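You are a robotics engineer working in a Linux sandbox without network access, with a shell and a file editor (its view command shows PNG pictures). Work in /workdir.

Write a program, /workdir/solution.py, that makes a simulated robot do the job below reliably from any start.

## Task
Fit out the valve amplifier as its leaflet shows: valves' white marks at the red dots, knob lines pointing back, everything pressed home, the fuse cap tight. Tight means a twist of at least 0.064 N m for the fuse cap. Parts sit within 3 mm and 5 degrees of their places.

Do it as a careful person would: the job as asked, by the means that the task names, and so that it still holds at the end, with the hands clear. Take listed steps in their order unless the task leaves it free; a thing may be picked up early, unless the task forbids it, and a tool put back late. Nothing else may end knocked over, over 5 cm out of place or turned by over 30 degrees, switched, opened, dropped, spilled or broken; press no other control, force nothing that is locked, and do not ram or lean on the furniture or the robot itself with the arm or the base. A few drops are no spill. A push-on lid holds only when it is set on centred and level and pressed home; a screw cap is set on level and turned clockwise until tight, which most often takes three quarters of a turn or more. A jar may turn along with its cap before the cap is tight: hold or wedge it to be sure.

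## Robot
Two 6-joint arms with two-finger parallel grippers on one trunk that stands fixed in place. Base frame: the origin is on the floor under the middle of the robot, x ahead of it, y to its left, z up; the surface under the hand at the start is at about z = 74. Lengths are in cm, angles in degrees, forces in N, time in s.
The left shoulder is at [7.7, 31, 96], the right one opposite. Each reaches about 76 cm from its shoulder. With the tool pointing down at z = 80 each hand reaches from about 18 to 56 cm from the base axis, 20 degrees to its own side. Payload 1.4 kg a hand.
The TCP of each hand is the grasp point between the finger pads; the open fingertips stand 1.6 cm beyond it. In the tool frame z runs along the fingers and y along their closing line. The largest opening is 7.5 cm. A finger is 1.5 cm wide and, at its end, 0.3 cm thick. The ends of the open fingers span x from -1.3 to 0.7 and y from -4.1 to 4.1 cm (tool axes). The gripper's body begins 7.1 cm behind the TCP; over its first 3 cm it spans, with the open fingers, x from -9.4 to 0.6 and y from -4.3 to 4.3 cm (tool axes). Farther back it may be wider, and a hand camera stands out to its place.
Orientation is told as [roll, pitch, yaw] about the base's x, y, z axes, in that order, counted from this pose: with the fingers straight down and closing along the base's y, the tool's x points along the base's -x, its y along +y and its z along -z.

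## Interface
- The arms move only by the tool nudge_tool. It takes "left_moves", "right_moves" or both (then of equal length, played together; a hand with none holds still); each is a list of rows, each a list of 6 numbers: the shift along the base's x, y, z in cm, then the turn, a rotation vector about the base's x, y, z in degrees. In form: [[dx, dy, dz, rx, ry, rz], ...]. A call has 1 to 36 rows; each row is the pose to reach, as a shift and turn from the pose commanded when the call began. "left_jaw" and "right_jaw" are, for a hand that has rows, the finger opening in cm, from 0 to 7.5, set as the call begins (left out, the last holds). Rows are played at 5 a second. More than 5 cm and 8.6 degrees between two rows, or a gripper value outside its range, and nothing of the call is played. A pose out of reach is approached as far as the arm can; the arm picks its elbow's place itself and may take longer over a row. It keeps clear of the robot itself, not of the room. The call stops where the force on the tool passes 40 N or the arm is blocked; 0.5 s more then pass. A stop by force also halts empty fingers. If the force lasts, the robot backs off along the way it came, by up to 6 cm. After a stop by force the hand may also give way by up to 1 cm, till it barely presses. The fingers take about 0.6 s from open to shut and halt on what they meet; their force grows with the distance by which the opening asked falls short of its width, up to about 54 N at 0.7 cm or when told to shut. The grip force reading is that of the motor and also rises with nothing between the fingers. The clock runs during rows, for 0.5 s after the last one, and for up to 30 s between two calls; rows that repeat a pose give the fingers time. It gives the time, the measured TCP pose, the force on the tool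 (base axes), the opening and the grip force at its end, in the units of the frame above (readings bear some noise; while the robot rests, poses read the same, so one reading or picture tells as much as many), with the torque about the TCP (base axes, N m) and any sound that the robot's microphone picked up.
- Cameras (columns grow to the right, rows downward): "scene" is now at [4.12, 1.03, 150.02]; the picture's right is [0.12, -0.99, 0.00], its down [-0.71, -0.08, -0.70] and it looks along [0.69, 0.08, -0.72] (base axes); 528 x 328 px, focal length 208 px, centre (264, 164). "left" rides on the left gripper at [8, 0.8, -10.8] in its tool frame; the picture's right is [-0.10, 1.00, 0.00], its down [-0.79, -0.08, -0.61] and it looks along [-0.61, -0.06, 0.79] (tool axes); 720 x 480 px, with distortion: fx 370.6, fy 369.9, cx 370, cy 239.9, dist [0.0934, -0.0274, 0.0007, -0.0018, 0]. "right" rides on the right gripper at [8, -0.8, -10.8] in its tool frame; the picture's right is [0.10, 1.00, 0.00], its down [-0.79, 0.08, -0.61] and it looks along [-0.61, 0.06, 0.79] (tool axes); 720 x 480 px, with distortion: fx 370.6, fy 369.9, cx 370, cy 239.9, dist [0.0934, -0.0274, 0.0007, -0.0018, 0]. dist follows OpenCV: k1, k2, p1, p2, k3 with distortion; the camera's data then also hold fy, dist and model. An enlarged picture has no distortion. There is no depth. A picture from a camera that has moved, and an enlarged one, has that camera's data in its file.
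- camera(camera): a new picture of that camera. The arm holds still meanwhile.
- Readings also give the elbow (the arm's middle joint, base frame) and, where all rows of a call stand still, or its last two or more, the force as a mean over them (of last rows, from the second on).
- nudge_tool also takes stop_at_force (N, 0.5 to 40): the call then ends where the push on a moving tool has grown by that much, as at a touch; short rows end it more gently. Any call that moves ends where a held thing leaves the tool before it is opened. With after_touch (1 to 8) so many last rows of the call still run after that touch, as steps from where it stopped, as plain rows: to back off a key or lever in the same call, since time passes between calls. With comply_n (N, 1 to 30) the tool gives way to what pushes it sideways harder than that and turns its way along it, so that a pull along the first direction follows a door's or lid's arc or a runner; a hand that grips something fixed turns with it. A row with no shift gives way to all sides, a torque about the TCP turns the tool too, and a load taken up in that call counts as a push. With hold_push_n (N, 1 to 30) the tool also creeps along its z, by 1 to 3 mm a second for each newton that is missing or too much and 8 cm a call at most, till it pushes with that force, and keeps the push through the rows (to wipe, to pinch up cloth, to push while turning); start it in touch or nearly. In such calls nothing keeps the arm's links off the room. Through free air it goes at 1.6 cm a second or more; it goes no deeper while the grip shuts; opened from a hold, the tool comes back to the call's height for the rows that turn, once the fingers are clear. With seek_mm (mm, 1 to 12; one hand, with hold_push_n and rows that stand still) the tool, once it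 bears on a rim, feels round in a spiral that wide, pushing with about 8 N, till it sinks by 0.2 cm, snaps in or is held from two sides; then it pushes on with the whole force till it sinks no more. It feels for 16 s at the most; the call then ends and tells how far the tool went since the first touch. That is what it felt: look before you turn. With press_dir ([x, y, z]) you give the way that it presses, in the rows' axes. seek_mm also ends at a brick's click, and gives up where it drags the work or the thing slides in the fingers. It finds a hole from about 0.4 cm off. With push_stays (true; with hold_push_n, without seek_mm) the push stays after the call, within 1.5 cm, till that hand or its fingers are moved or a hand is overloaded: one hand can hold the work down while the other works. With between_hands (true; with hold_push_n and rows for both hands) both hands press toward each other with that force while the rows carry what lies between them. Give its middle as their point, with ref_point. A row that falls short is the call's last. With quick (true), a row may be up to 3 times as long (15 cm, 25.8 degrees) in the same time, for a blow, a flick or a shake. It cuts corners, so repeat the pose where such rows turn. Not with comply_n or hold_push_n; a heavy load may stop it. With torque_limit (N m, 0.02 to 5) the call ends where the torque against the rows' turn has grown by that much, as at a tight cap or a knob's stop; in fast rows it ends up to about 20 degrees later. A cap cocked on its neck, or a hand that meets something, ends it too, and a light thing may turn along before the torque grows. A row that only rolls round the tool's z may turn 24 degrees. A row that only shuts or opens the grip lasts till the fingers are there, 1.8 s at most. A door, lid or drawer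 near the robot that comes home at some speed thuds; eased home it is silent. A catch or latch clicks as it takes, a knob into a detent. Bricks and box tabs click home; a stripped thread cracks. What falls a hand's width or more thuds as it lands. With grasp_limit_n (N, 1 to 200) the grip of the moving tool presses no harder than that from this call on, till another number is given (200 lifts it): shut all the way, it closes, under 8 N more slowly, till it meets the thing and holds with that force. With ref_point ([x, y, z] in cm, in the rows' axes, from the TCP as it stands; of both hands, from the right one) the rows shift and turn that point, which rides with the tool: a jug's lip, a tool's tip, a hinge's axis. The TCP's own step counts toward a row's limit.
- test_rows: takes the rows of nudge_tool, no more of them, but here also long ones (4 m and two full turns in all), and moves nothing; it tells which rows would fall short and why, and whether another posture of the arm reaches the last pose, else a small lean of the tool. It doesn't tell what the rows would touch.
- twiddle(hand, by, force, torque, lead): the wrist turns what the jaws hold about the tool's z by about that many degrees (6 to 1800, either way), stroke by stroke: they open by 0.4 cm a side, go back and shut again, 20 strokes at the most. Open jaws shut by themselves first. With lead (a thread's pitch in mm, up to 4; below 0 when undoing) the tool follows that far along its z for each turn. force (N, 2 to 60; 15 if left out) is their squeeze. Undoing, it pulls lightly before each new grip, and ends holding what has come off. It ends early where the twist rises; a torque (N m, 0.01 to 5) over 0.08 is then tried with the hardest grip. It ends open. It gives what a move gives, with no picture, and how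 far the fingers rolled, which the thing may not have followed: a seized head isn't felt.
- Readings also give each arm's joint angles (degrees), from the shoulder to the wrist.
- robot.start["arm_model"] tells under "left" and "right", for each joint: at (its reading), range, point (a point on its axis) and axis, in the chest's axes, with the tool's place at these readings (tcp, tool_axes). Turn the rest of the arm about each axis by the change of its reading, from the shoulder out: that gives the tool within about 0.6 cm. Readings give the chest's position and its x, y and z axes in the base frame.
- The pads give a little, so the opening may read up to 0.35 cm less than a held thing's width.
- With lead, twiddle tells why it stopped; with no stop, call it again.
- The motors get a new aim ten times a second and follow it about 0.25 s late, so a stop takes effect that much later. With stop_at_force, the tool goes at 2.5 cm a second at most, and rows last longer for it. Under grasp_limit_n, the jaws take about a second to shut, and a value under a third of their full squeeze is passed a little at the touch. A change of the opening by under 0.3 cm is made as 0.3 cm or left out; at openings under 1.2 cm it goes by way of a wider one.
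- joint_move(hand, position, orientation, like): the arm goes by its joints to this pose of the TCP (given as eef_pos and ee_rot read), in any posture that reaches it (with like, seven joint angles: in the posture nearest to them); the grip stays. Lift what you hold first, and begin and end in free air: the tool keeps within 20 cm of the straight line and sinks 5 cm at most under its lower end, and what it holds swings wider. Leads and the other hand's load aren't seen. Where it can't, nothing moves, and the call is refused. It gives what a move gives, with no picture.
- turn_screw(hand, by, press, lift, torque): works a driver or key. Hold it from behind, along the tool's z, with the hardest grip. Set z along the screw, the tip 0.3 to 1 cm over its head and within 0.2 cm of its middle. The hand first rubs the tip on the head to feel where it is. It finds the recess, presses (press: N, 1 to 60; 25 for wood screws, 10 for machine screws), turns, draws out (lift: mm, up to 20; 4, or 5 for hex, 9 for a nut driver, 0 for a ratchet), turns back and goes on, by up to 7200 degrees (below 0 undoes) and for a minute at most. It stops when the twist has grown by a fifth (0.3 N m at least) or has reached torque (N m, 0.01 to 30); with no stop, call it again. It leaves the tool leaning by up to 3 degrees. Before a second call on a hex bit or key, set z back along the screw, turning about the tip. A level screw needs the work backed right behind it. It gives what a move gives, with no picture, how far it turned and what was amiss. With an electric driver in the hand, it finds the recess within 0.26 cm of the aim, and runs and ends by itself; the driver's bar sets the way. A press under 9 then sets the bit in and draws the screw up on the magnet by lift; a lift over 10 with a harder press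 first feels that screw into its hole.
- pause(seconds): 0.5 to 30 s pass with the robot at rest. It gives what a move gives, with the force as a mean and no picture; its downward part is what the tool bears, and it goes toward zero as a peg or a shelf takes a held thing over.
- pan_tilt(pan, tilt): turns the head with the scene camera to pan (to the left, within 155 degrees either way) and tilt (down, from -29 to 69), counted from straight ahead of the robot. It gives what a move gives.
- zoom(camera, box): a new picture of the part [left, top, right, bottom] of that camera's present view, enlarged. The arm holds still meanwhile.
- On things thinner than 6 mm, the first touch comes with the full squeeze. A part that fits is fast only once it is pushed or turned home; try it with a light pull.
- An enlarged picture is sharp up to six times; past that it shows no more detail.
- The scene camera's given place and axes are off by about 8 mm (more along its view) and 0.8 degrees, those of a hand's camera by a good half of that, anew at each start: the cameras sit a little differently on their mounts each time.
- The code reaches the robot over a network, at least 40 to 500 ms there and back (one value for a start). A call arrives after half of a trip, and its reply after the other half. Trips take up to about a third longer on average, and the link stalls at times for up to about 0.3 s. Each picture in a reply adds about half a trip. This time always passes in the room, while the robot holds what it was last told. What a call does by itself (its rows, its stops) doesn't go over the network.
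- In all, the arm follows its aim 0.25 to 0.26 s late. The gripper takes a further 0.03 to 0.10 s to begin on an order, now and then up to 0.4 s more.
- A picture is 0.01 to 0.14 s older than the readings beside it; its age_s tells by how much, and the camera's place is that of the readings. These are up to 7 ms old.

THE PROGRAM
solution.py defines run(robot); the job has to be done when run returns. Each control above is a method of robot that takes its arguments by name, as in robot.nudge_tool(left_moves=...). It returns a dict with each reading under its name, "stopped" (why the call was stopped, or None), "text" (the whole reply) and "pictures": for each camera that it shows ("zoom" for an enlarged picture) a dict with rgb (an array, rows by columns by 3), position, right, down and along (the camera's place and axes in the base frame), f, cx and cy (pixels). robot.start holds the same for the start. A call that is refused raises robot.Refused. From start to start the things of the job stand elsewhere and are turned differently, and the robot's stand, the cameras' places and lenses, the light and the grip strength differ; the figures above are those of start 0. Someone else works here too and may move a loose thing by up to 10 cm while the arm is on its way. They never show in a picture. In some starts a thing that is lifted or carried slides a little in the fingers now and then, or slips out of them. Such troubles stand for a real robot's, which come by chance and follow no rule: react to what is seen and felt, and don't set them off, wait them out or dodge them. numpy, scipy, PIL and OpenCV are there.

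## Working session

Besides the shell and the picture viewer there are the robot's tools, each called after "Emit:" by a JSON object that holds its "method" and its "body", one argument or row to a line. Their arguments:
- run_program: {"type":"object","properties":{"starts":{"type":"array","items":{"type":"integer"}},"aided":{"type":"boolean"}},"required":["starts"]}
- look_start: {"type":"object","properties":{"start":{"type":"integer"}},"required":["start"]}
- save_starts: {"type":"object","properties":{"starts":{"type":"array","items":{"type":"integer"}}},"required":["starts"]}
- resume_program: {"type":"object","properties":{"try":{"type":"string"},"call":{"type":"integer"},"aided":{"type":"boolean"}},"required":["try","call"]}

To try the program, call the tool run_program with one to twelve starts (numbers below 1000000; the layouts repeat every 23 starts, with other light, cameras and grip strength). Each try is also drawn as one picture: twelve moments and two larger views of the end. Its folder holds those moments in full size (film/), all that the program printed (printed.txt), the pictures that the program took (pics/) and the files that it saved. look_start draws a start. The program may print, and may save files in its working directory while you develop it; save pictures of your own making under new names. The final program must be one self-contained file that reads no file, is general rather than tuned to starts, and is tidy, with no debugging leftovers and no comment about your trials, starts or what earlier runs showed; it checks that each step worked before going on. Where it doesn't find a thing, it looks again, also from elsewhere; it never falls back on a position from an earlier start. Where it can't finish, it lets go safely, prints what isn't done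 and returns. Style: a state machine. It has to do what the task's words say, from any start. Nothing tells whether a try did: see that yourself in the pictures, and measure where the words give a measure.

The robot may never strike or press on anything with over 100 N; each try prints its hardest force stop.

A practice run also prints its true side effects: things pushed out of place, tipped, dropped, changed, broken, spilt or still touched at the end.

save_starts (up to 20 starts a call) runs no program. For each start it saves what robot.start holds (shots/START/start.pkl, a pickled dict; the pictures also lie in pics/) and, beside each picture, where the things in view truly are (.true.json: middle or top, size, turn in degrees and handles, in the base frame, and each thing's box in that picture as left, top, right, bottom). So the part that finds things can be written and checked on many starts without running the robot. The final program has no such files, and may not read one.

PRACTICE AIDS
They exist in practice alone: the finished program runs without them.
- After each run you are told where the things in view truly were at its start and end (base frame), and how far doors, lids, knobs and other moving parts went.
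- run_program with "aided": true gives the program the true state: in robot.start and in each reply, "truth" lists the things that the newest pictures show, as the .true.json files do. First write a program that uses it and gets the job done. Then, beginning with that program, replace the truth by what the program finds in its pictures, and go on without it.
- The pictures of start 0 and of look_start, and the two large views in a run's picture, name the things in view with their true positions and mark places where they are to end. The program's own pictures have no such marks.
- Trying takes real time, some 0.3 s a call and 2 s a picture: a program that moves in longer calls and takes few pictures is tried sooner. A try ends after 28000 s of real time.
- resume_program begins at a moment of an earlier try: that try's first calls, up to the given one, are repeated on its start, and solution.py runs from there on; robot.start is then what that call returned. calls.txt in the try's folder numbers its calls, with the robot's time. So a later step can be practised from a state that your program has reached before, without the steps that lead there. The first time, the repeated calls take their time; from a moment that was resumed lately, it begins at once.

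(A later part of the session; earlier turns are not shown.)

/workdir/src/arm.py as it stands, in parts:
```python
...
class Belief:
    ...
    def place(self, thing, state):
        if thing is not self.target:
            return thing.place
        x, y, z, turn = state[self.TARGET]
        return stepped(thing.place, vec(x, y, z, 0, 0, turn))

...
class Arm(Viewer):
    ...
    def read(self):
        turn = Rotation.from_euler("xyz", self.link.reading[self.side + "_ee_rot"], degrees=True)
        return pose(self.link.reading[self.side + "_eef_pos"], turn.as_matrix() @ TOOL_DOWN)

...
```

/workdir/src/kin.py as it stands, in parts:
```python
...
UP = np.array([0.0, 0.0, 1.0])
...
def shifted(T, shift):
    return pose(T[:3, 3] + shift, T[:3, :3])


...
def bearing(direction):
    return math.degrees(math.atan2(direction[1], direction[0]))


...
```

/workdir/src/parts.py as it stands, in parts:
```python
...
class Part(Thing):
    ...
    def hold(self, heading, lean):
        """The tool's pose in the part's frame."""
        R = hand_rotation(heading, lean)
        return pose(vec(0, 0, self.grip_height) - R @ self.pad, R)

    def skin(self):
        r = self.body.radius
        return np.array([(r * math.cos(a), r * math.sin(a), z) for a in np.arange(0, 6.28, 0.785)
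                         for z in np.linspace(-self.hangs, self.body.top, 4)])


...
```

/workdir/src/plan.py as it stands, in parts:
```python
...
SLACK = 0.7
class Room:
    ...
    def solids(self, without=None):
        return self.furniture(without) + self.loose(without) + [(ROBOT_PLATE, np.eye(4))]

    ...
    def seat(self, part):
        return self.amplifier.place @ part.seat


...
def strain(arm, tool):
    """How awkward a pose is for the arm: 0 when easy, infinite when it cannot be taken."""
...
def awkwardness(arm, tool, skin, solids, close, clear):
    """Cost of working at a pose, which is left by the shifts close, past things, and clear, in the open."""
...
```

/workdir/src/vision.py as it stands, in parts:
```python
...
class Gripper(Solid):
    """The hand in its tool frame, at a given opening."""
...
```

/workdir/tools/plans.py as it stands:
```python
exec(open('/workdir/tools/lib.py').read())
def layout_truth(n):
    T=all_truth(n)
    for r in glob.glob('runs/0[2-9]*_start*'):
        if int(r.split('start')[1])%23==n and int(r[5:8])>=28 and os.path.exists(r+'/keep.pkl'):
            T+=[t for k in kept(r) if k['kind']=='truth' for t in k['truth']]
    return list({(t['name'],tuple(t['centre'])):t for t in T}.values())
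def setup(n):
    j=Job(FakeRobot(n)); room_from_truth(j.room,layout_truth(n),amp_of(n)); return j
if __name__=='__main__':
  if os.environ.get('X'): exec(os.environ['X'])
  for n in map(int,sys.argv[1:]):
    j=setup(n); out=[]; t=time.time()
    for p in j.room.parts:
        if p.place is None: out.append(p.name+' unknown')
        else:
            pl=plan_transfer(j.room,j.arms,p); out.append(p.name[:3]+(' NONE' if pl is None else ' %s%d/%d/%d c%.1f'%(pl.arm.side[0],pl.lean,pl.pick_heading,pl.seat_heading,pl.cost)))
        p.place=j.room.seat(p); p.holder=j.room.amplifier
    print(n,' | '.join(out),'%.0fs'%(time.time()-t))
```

```bash
cd /workdir && sed -i 's/^ROBOT_PLATE = .*/ROBOT_PLATE = Box((-8.2, -43.2, 79.8), (16.2, 43.2, 86.2))    # the robot'"'"'s own base, on which the arms stand/' src/parts.py && cat > /tmp/t.py <<'E'
__name__='x'; exec(open('/workdir/tools/plans.py').read())
for n,name in ((13,'large knob'),(10,'large knob'),(18,'large knob'),(21,'small knob')):
    j=setup(n); room=j.room
    for p in room.parts:
        if p.name==name: part=p; break
        p.place=room.seat(p)
    arm=j.arms[n==21]; solids=room.solids(without=part); seat=room.seat(part)
    wide, snug = (np.concatenate(Gripper(part.width + extra).skin()) for extra in (2 * SLACK, 0.7))
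    print(n,name,part.place[:2,3],bearing(part.place[:3,0]))
    for lean in range(-30,51,10):
        a=b=''
        for turn in range(-180,180,10):
            tool = part.place @ part.hold(turn, lean); back=-tool[:3,2]
            s=max(strain(arm,shifted(tool,x)) for x in (0,3*UP,3*back,7*back,8*UP,11*back)); c=awkwardness(arm, tool, wide, solids, (3 * UP, 3 * back, 7 * back), (8 * UP, 11 * back))
            a+='.' if strain(arm,tool)==math.inf else ',' if s==math.inf else 'x' if c==math.inf else str(min(9,int(c)))
            tool=seat@part.hold(turn,lean); c=awkwardness(arm, tool, snug, solids, [2.5 * UP], [(part.gates[0] + 4) * UP])
            b+='.' if strain(arm,tool)==math.inf else 'x' if c==math.inf else str(min(9,int(c)))
        print('%3d'%lean,a[:18],a[18:],'  ',b[:18],b[18:])
E
python3 /tmp/t.py; python3 tools/plans.py 10 18 13 11 14 21
```

```text
13 large knob [19.5 47.1] 64.0
-30 ...xxxxxxxxxxxxxxx 643100001xxxxx....    ..1003xxxxxxxxxxxx xxxxxxxxxxx.......
-20 ....xxxxxxxxxxxxxx 100000007xxxx.....    ..10017xxxxxxxxxxx xxxxxxxxxx........
-10 ....xxxxxxxxxxxxx4 21000008xxxx......    ..2008xxxxxxxxxxxx xxxxxxxxxx........
  0 .....xxxxxxxxxxxxx xx4001xxxxxx......    ...1xxxxxxxxxxxxxx xxxxxxxxx.........
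 10 ......xxxxxxxxxxxx xxx3xxxxxx,.......    ....xxxxxxxxxxxxxx xxxxxxxxx.........
 20 .......xxxxxxxxxxx xxxxxxxxx,........    ....xxxxxxxxxxxxxx xxxxxxxx..........
 30 .......,,xxxxxxxxx xxxxxxxx,.........    .....xxxxxxxxxxxx2 15xxxxx...........
 40 ........,,xxxx.... ...xxx,,..........    ......xxxxxxxxx911 111226............
 50 .........,,,x..... ...x,,,...........    .......xxxxxxx...2 111114............
10 large knob [18.6 34. ] 85.0
-30 xxxxx73xxxxxxxxxxx xxxxxxx..........x    ..1003xxxxxxxxxxxx xxxxxxxxxxx.......
-20 xxxxxx5xxxxxxxxxxx xxxxxx............    ..10017xxxxxxxxxxx xxxxxxxxxx........
-10 xxxxxxx79xxxxxxxxx xxxxxx............    ..2008xxxxxxxxxxxx xxxxxxxxxx........
  0 xxxxxxxxxxxxxxxxxx xxxxxx...........x    ...1xxxxxxxxxxxxxx xxxxxxxxx.........
 10 ,xxxxxxxxxxxxxxxxx xxxxx,............    ....xxxxxxxxxxxxxx xxxxxxxxx.........
 20 .,,xxx............ xxx,..............    ....xxxxxxxxxxxxxx xxxxxxxx..........
 30 ...,,............. ,,,...............    .....xxxxxxxxxxxx2 15xxxxx...........
 40 ....,,............ ,.................    ......xxxxxxxxx911 111226............
 50 ......,........... ..................    .......xxxxxxx...2 111114............
18 large knob [19.8 38.2] 96.00000000000001
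-30 xxxxxxxxxxxxxxxxxx xxxxxxx..........x    ..1003xxxxxxxxxxxx xxxxxxxxxxx.......
-20 xxxxxxxxxxxxxxxxxx xxxxxxx..........x    ..10017xxxxxxxxxxx xxxxxxxxxx........
-10 xxxxxxxxxxxxxxxxxx xxxxxxx..........x    ..2008xxxxxxxxxxxx xxxxxxxxxx........
  0 xxxxxxxxxxxxxxxxxx xxxxxxx..........x    ...1xxxxxxxxxxxxxx xxxxxxxxx.........
 10 ,xxxxxxxxxxxxxxxxx xxxxx,............    ....xxxxxxxxxxxxxx xxxxxxxxx.........
 20 .,,xxxxxxxxxxxxxxx xxx,,.............    ....xxxxxxxxxxxxxx xxxxxxxx..........
 30 ...,,xx..........x x,,...............    .....xxxxxxxxxxxx2 15xxxxx...........
 40 ....,,,.........., ,,................    ......xxxxxxxxx911 111226............
 50 .....,,.........., ,.................    .......xxxxxxx...2 111114............
21 small knob [ 12.2 -47.3] -41.0
-30 ..xxxxx30000011111 007xxxxxxxx.......    ..........xxxxxxxx xx......xxx9000001
-20 ..xxxxxx2000000000 0xxxxxxxxxx.......    ...........xxxxxxx xxxxxxxxxxxx900001
-10 ..xxxxxxx200000001 xxxxxxxxxxx.......    ...........xxxxxxx xxxxxxxxxxxxxx0001
  0 ...xxxxxxxxxxxxxxx xxxxxxxxxx........    ...........xxxxxxx xxxxxxxxxxxxxxx10.
 10 ....xxxxxxxxxxxxxx xxxxxxxxx.........    ............xxxxxx xxxxxxxxxxxxxxxx4.
 20 .....,xxxxxxxxxxxx xxxxxxx,..........    ............xxxxxx xxxxxxxxxxxxxxxx..
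 30 ......,,xxxx...... .xxxx,,...........    .............xxxx5 2599xxxxxxxxxxxx..
 40 .......,,,x....... ..x,,,............    ..............5211 0000157xxxxxxxx...
 50 ........,,,....... ..,,,.............    ...............111 1110002xxxxxxx....
10 rec l35/-10/-10 c1.1 | out l30/-20/-20 c1.1 | out l40/0/0 c2.3 | dri l35/-50/-50 c2.2 | shi l25/-15/0 c0.7 | fus l25/-30/-10 c2.0 | fus l35/-15/-20 c2.1 | sma l35/10/10 c2.4 | lar NONE 8s
18 rec l35/0/0 c1.2 | out l25/-10/-10 c0.8 | out l40/0/0 c1.9 | dri l30/-30/-30 c1.3 | shi l25/-30/0 c0.7 | fus l25/30/-10 c2.1 | fus l40/-75/-20 c4.1 | sma l35/10/10 c2.3 | lar NONE 9s
13 rec l30/-20/-20 c0.7 | out l25/-20/-20 c1.2 | out l35/-10/-10 c1.3 | dri l30/-50/-50 c1.9 | shi l25/30/0 c0.7 | fus l25/-30/-10 c2.0 | fus l35/0/-20 c1.8 | sma l35/10/10 c2.1 | lar NONE 9s
11 rec r20/10/10 c0.7 | out r20/0/0 c1.3 | out r25/50/50 c1.2 | dri r20/-50/-50 c5.9 | shi r35/15/0 c1.5 | fus r25/-15/0 c2.2 | fus r35/60/-10 c1.4 | sma r30/20/20 c11.3 | lar r30/0/0 c1.5 9s
14 rec r20/10/10 c0.7 | out r20/-10/-10 c1.0 | out r25/50/50 c1.1 | dri r20/0/0 c1.0 | shi r30/45/0 c1.2 | fus r25/-15/0 c2.3 | fus r35/105/-10 c1.4 | sma r35/10/10 c1.7 | lar r30/0/0 c1.7 9s
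21 rec r25/0/0 c0.5 | out r25/-10/-10 c0.8 | out r25/50/50 c1.1 | dri r20/-10/-10 c1.1 | shi r30/45/0 c1.5 | fus r30/0/0 c2.8 | fus r35/105/-10 c1.6 | sma NONE | lar r30/0/0 c1.7 8s
```

```bash
cd /workdir && wc -l src/*.py exp/*.py tools/* && cat b.sh mk.sh
```

```text
   311 src/arm.py
   101 src/find.py
   327 src/job.py
   151 src/kin.py
    60 src/model.py
   222 src/parts.py
   193 src/plan.py
   115 src/see.py
   368 src/vision.py
    18 exp/aid.py
    49 exp/base.py
     3 exp/blob.py
    14 exp/c1.py
   102 exp/dbg.py
    20 exp/e1.py
    30 exp/e2.py
    13 exp/e3.py
    30 exp/e4.py
    24 exp/e5.py
    32 exp/e6.py
    20 exp/e7.py
    21 exp/f1.py
    13 exp/g1.py
    16 exp/g2.py
    20 exp/h.py
     8 exp/r.py
    15 exp/s1.py
     1 exp/u.py
     4 exp/v1.py
    56 tools/ba.py
    17 tools/bias.py
     4 tools/blob.py
     3 tools/brief.sh
    30 tools/cal_fuse.py
    28 tools/cal_knob.py
    24 tools/cal_valve.py
    11 tools/caprange.py
    46 tools/common.py
     9 tools/fit.py
    20 tools/glass.py
    30 tools/glass2.py
    50 tools/lib.py
    16 tools/meas.py
    14 tools/mont.py
    25 tools/parts1.py
    28 tools/parts2.py
     8 tools/pics.py
    19 tools/plans.py
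    15 tools/plot5.py
    42 tools/shape.py
    19 tools/stiff.py
  2815 total
#!/bin/bash
cd /workdir; ./mk.sh src/{kin,vision,model,parts,arm,plan,see,find,job}.py exp/{aid,dbg}.py "$@"
#!/bin/bash
# concatenate parts into solution.py
cd /workdir
out=""
for f in "$@"; do cat $f; echo; echo; done > solution.py
python3 -m py_compile solution.py
```

```bash
cd /workdir && cat src/job.py
```

```text
# ----------------------------------------------------------------- the job

FLEX = 0.03    # cm that the readings sink for each newton of push, beyond what the hand truly does
HOVER = 0.5    # cm between a held part and the opening that it is aimed at
ZONE = Box((-32, -50, 0), (20, 40, 0))    # where things are looked for, round the amplifier
OUTWARD = (-0.04, -0.15, 0.05, -0.25, -0.08, 0.12)    # cm by which the tries at an opening are aimed away from the arm
THREAD, PITCH = 0.3, 0.15    # cm that the fuse cap sinks on its thread: in all, and in one turn
TIGHT = 0.13   # N m by which a tight cap's twist stands over that of a running one


class Job:
    """The state machine: each state is a method that returns the next one."""

    def __init__(self, robot):
        self.link = Link(robot)
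        self.head, self.arms = Head(self.link), [Arm(self.link, side) for side in ("left", "right")]
        self.room = Room()
        self.oriented = set()
        self.part = self.arm = self.plan = None
        self.gate = self.misses = self.setbacks = 0

    def run(self, state):
        while state is not None:
            state = state()

    # ---- moves and looks that the states share

    def travel(self, arm, goal, jaw=None):
        skin = np.concatenate(Gripper(max(arm.opening, jaw or 0)).skin())
        carried = self.part if arm.held is not None else None
        if carried is not None:
            skin = np.r_[skin, apply(arm.held, carried.skin())]
        route = plan_route(arm, goal, skin, self.room.solids(without=carried))
        if route is None:
            raise Trouble("there is no free way")
        arm.glide(route, rest=1, jaw=jaw)

    def park(self, arm, work):
        """Swing the arm aside, away from the place of work."""
        heading = bearing(work[:3, 3] - arm.kinematics.foot) + (65 if arm.side == "left" else -65)
        goal = arm.belief.tool(np.r_[arm.kinematics.side * np.clip(heading, -120, 120), arm.resting[1:]])
        if np.linalg.norm(difference(goal, arm.tool)[:3]) > 6:
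            self.travel(arm, goal)

    def overlook(self, work, zone):
        """The head's view of a zone round a place of work, with the arms out of the way."""
        for arm in self.arms:
            self.park(arm, work)
        self.head.face(work[:3, 3])
        return Outlook(self.head, self.head.close_up(apply(work, zone.corners()), 0.0), self.room)

    def take_up(self, arm):
        """Make this the working arm; on first use it looks at the amplifier to learn where its hand truly is."""
        self.arm, amplifier = arm, self.room.amplifier
        for each in self.arms:
            each.anchor()
        self.park(self.arms[arm is self.arms[0]], amplifier.place)
        seen = 2 * (arm in self.oriented)
        for distance, lean, turn in ((34, 10, 0), (22, 25, 0), (28, 15, 30), (28, 15, -30)):
            if seen < 2:
                _, goal = plan_view(self.room, [arm], apply(amplifier.place, (-3, 0, PLATE)), distance,
                                    bearing(amplifier.place[:3, 0]) + turn, lean)
                if goal is not None:
                    self.travel(arm, goal, jaw=7.5)
                    seen += sight(arm, arm.picture(), amplifier, self.room).support > GOOD
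        if not seen:
            raise Trouble("the hand camera does not find the amplifier")
        self.oriented.add(arm)

    def look_for(self, outlook, things):
        """Note the places of those things that an outlook shows, and of the parts that stand in them."""
        for thing in things:
            riders = {part: part.place for part in self.room.riders(thing)}
            for part in riders:
                part.place = None
            finding = outlook.find(thing, self.room.amplifier.place, ZONE)
            if finding is None:
                for part, place in riders.items():
                    part.place = place
                continue
            thing.place, thing.turn_seen = finding.place, finding.turn_seen
            if riders:
                outlook.fill(thing, list(riders))

    def grasp_pose(self, back=0.0):
        return self.part.place @ self.part.hold(self.plan.pick_heading, self.plan.lean) @ pose((0, 0, -back))

    def seat_pose(self, height, turn=0.0):
        """The tool's pose that holds the part this high over its seat."""
        return self.room.seat(self.part) @ pose((0, 0, height), rot_z(turn)) @ inverse(self.arm.held)

    def offset(self):
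        """Shift and turn of the held part from its seat."""
        return own_step(self.arm.tool @ self.arm.held, self.room.seat(self.part))

    def tip(self):
        """The lowest point of the held part, in the tool's frame."""
        return apply(self.arm.held, (0, 0, -self.part.hangs))

    def look_at_part(self):
        arm, part, view = self.arm, self.part, self.arm.picture()
        if in_sight(arm, self.room.amplifier, self.room) > 0.15:
            sight(arm, view, self.room.amplifier, self.room)
        return in_sight(arm, part, self.room) < 0.3 or sight(arm, view, part, self.room).support > GOOD

    def look_at_seat(self, closely):
        """Measure the amplifier, and in an enlarged picture the held part too."""
        arm, part = self.arm, self.part
        part.place = arm.tool @ arm.held
        foot = apply(part.place, [(0, 0, -part.hangs), (0, 0, min(part.body.top, 3.2))])
        close_up = arm.close_up(foot, 1.5) if closely else None
        found = sight(arm, arm.picture(), self.room.amplifier, self.room).support > GOOD
        if closely:
            found &= sight_held(arm, close_up, part, self.room).support > GOOD
        return found

    def height_under_load(self, force):
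        """How high the held part is over its seat while the hand presses on it."""
        arm, part = self.arm, self.part
        part.place = arm.tool @ arm.held
        fit = sight_bent(arm, arm.picture(), self.room, force)
        if fit.support < GOOD:
            return self.offset()[2] + FLEX * force
        return (inverse(arm.mount @ fit.T @ part.seat) @ arm.held)[2, 3]

    # ---- states

    def prepare(self):
        for arm in self.arms:
            if not calibrate_mount(arm, arm.lens):
                calibrate_mount(arm, arm.picture())
        return self.find_amplifier

    def find_amplifier(self):
        amplifier, ahead = self.room.amplifier, self.link.reading["head pan, tilt"][0]
        wide, near = Box((-35, -55, 0), (35, 55, 0)), Box((-20, -25, 0), (20, 25, 0))
        for pan in (0, 25, -25, 60, -60, 0):
            work = pose(rotation=rot_z(ahead + pan)) @ pose((54, 0, TABLE))
            guesses = self.overlook(work, wide).guesses(amplifier, work, wide)
            finding = self.overlook(guesses[0], near).find(amplifier, guesses[0], near) if guesses else None
            if finding is not None:
                amplifier.place = finding.place
                self.head.error, self.head.doubt = inverse(self.head.lens.pose) @ finding.place @ inverse(finding.fit.T), 0.2
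                return self.survey
        raise Trouble("the amplifier is not to be seen")

    def survey(self):
        """Look the table over with the head."""
        outlook, amplifier = self.overlook(self.room.amplifier.place, ZONE), self.room.amplifier
        self.look_for(outlook, self.room.standing())
        self.cells = apply(amplifier.place, ZONE.grid(4.0, 1.0))
        self.unseen = np.where(outlook.sees(self.cells), 0.2, 1.0) * (amplifier.body.distance(apply(inverse(amplifier.place), self.cells)) > 1)
        self.unseen *= np.exp(-(np.linalg.norm(self.cells - amplifier.place[:3, 3], axis=1) / 35) ** 2)
        self.looks = 0
        return self.search

    def search(self):
        """Look for what is still missing with a hand camera, each time where least has been seen."""
        missing = [thing for thing in self.room.standing() if thing.place is None]
        if not missing or self.looks > 9:
            return self.choose
        self.looks += 1
        nearness = np.exp(-np.square(self.cells[:, None] - self.cells).sum(axis=2) / 10.0 ** 2)
        best = int((nearness @ self.unseen).argmax())
        self.unseen *= 1 - 0.5 * nearness[best]
        arm, goal = plan_view(self.room, self.arms, self.cells[best], 30, bearing(self.room.amplifier.place[:3, 0]), 0)
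        if arm is not None:
            self.take_up(arm)
            self.travel(arm, goal, jaw=7.5)
            view = arm.picture()
            if in_sight(arm, self.room.amplifier, self.room) > 0.15:
                sight(arm, view, self.room.amplifier, self.room)
            outlook = Outlook(arm, view, self.room)
            self.look_for(outlook, missing)
            self.unseen[outlook.sees(self.cells)] *= 0.15
        return self.search

    def choose(self):
        self.part = next((part for part in self.room.parts if part.holder is not self.room.amplifier), None)
        return self.finish if self.part is None else self.approach

    def approach(self):
        self.plan = plan_transfer(self.room, self.arms, self.part)
        if self.plan is None:
            raise Trouble("no hold reaches both the part and its seat")
        self.take_up(self.plan.arm)
        self.travel(self.arm, self.grasp_pose(self.part.standoff + 3), jaw=self.part.width + 2 * SLACK)
        self.arm.belief.aim_at(self.part)
        if not self.look_at_part():
            raise Trouble("the part is not where it was")
        return self.reach

    def reach(self):
        arm = self.arm
        for back, within in ((0.6 * self.part.standoff, 0.2), (0.0, 0.1)):
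            arm.line(self.grasp_pose(back), step=0.8)
            arm.settle(self.grasp_pose(back), self.part.pad, within)
            if not self.look_at_part():
                raise Trouble("the part is not where it was")
        arm.settle(self.grasp_pose(), self.part.pad, 0.1)
        return self.grasp

    def grasp(self):
        arm, part = self.arm, self.part
        arm.grip(0, rows=8, grasp_limit_n=part.squeeze)
        if not -0.45 < arm.opening - part.width < 0.25:
            raise Trouble("the fingers did not close on the part")
        arm.belief.aim_at(None)
        arm.held = inverse(arm.tool) @ part.place @ pose(rotation=rot_z(self.plan.pick_heading - self.plan.seat_heading))
        arm.held[1, 3] -= apply(arm.held, (0, 0, part.grip_height))[1]
        return self.lift

    def lift(self):
        arm, start = self.arm, self.arm.tool
        arm.line(shifted(start, UP * (self.part.draw + 1.0)), step=0.3)
        arm.line(shifted(start, UP * 5.0))
        self.gate = self.misses = 0
        return self.carry

    def carry(self):
        self.travel(self.arm, self.seat_pose(self.part.gates[0] + 3.0))
        self.look_at_seat(closely=True)
        return self.align

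    def align(self):
        """Hover where the shoulder alone would lower the part into its next opening."""
        arm, part = self.arm, self.part
        gate, arc = part.gates[self.gate], arm.arc(self.tip())
        aside = OUTWARD[self.misses] * unit((part.place[:3, 3] - arm.kinematics.foot) * (1, 1, 0))
        arm.line(shifted(self.seat_pose(gate), aside + (HOVER + 0.3) * arc), step=0.6)
        for look in range(5):
            arm.settle(shifted(self.seat_pose(gate), aside + HOVER * arc), self.tip(), 0.07, 3, arc)
            if self.look_at_seat(closely=look == 0):
                miss = apply(arm.tool, self.tip()) - apply(self.seat_pose(gate), self.tip()) - aside
                if np.linalg.norm(miss - miss[2] * arc) < part.leeway:
                    break
        return self.insert

    def insert(self):
        arm, part = self.arm, self.part
        gate = part.gates[self.gate]
        for depth in part.probes:
            arm.sink(self.tip(), self.offset()[2] - gate + depth)
            if self.offset()[2] < gate - 0.4:
                break
        if self.height_under_load(2.5 * depth) < gate - 0.2:
            self.gate += 1
            return self.align if self.gate < len(part.gates) else getattr(self, part.fastening)
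        self.misses += 1
        if self.misses == len(OUTWARD):
            raise Trouble("the part does not go in")
        arm.sink(self.tip(), -1.0)
        return self.align

    def press(self):
        arm, part = self.arm, self.part
        arm.line(self.seat_pose(0.0), step=0.25)
        self.link.heard("snap")
        for force in (23.0, 28.0, 33.0):
            arm.bear(self.seat_pose(0.2), force, self.tip(), pace=0.4)
            snapped = self.link.heard("snap")
            arm.relax()
            if self.look_at_seat(closely=True) and self.offset()[2] < (0.35 if snapped else 0.2):
                return self.release
        raise Trouble("the part does not go home")

    def lower(self):
        """Take the fuse as far down its bore as the fingers can; it slides the rest of the way."""
        self.arm.line(self.seat_pose(0.55), step=0.25)
        if self.height_under_load(2.0) > 1.1:
            raise Trouble("the fuse sticks in its holder")
        self.arm.relax()
        return self.release

    def set_on(self):
        """Bring the cap down on the start of its thread."""
        self.arm.sink(self.tip(), self.offset()[2] + 0.5)
        if self.height_under_load(3.0) > THREAD + 0.2:
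            raise Trouble("the cap does not reach its thread")
        self.heading, self.turned, self.twists = self.plan.seat_heading, 0.0, []
        self.sweep = plan_sweep(self.room, self.arm, self.part, self.plan)
        return self.screw

    def screw(self):
        """One clockwise stroke. On a tight cap the fingers slip, and the twist stays high."""
        arm, seat = self.arm, self.room.seat(self.part)
        start, stroke = inverse(seat) @ arm.tool, self.heading - self.sweep[0]
        path = [seat @ pose(rotation=rot_z(-turn)) @ start for turn in np.linspace(0, stroke, 2 + int(stroke / 4))[1:]]
        arm.follow(path, push=2.5, point=self.tip(), rest=2)
        self.turned += stroke
        self.twists.append(self.link.reading[arm.side + "_torque"][2])
        arm.relax()
        if len(self.twists) > 4 and min(self.twists[-2:]) > np.median(self.twists[:-2]) + TIGHT:
            return self.release
        if self.turned > 1300:
            raise Trouble("the cap does not get tight")
        return self.regrip

    def regrip(self):
        arm, part, (low, high) = self.arm, self.part, self.sweep
        rise = max(THREAD - PITCH * self.turned / 360, 0.0) + 0.1
        path = [self.room.seat(part) @ pose((0, 0, rise)) @ part.hold(heading, self.plan.lean)
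                for heading in np.linspace(low, high, 2 + int((high - low) / 6))]
        arm.grip(part.width + 1.0)
        arm.follow(path[1:])
        sight(arm, arm.picture(), self.room.amplifier, self.room)
        arm.settle(path[-1], part.pad, 0.1, 3)
        arm.relax()
        arm.grip(0, rows=5, grasp_limit_n=part.squeeze)
        self.heading = high
        arm.held = inverse(arm.tool) @ self.room.seat(part) @ pose((0, 0, rise - 0.1))
        return self.screw

    def release(self):
        arm, part = self.arm, self.part
        part.place = arm.tool @ arm.held
        arm.grip(part.width + 0.8)
        arm.held = None
        arm.belief.aim_at(part, 0.2, 2.0)
        arm.line(shifted(arm.tool, UP * (part.body.top - part.grip_height + 3.0)), step=0.8)
        self.look_at_part()
        part.holder = self.room.amplifier
        return self.choose

    def finish(self):
        for arm in self.arms:
            self.park(arm, self.room.amplifier.place)
```

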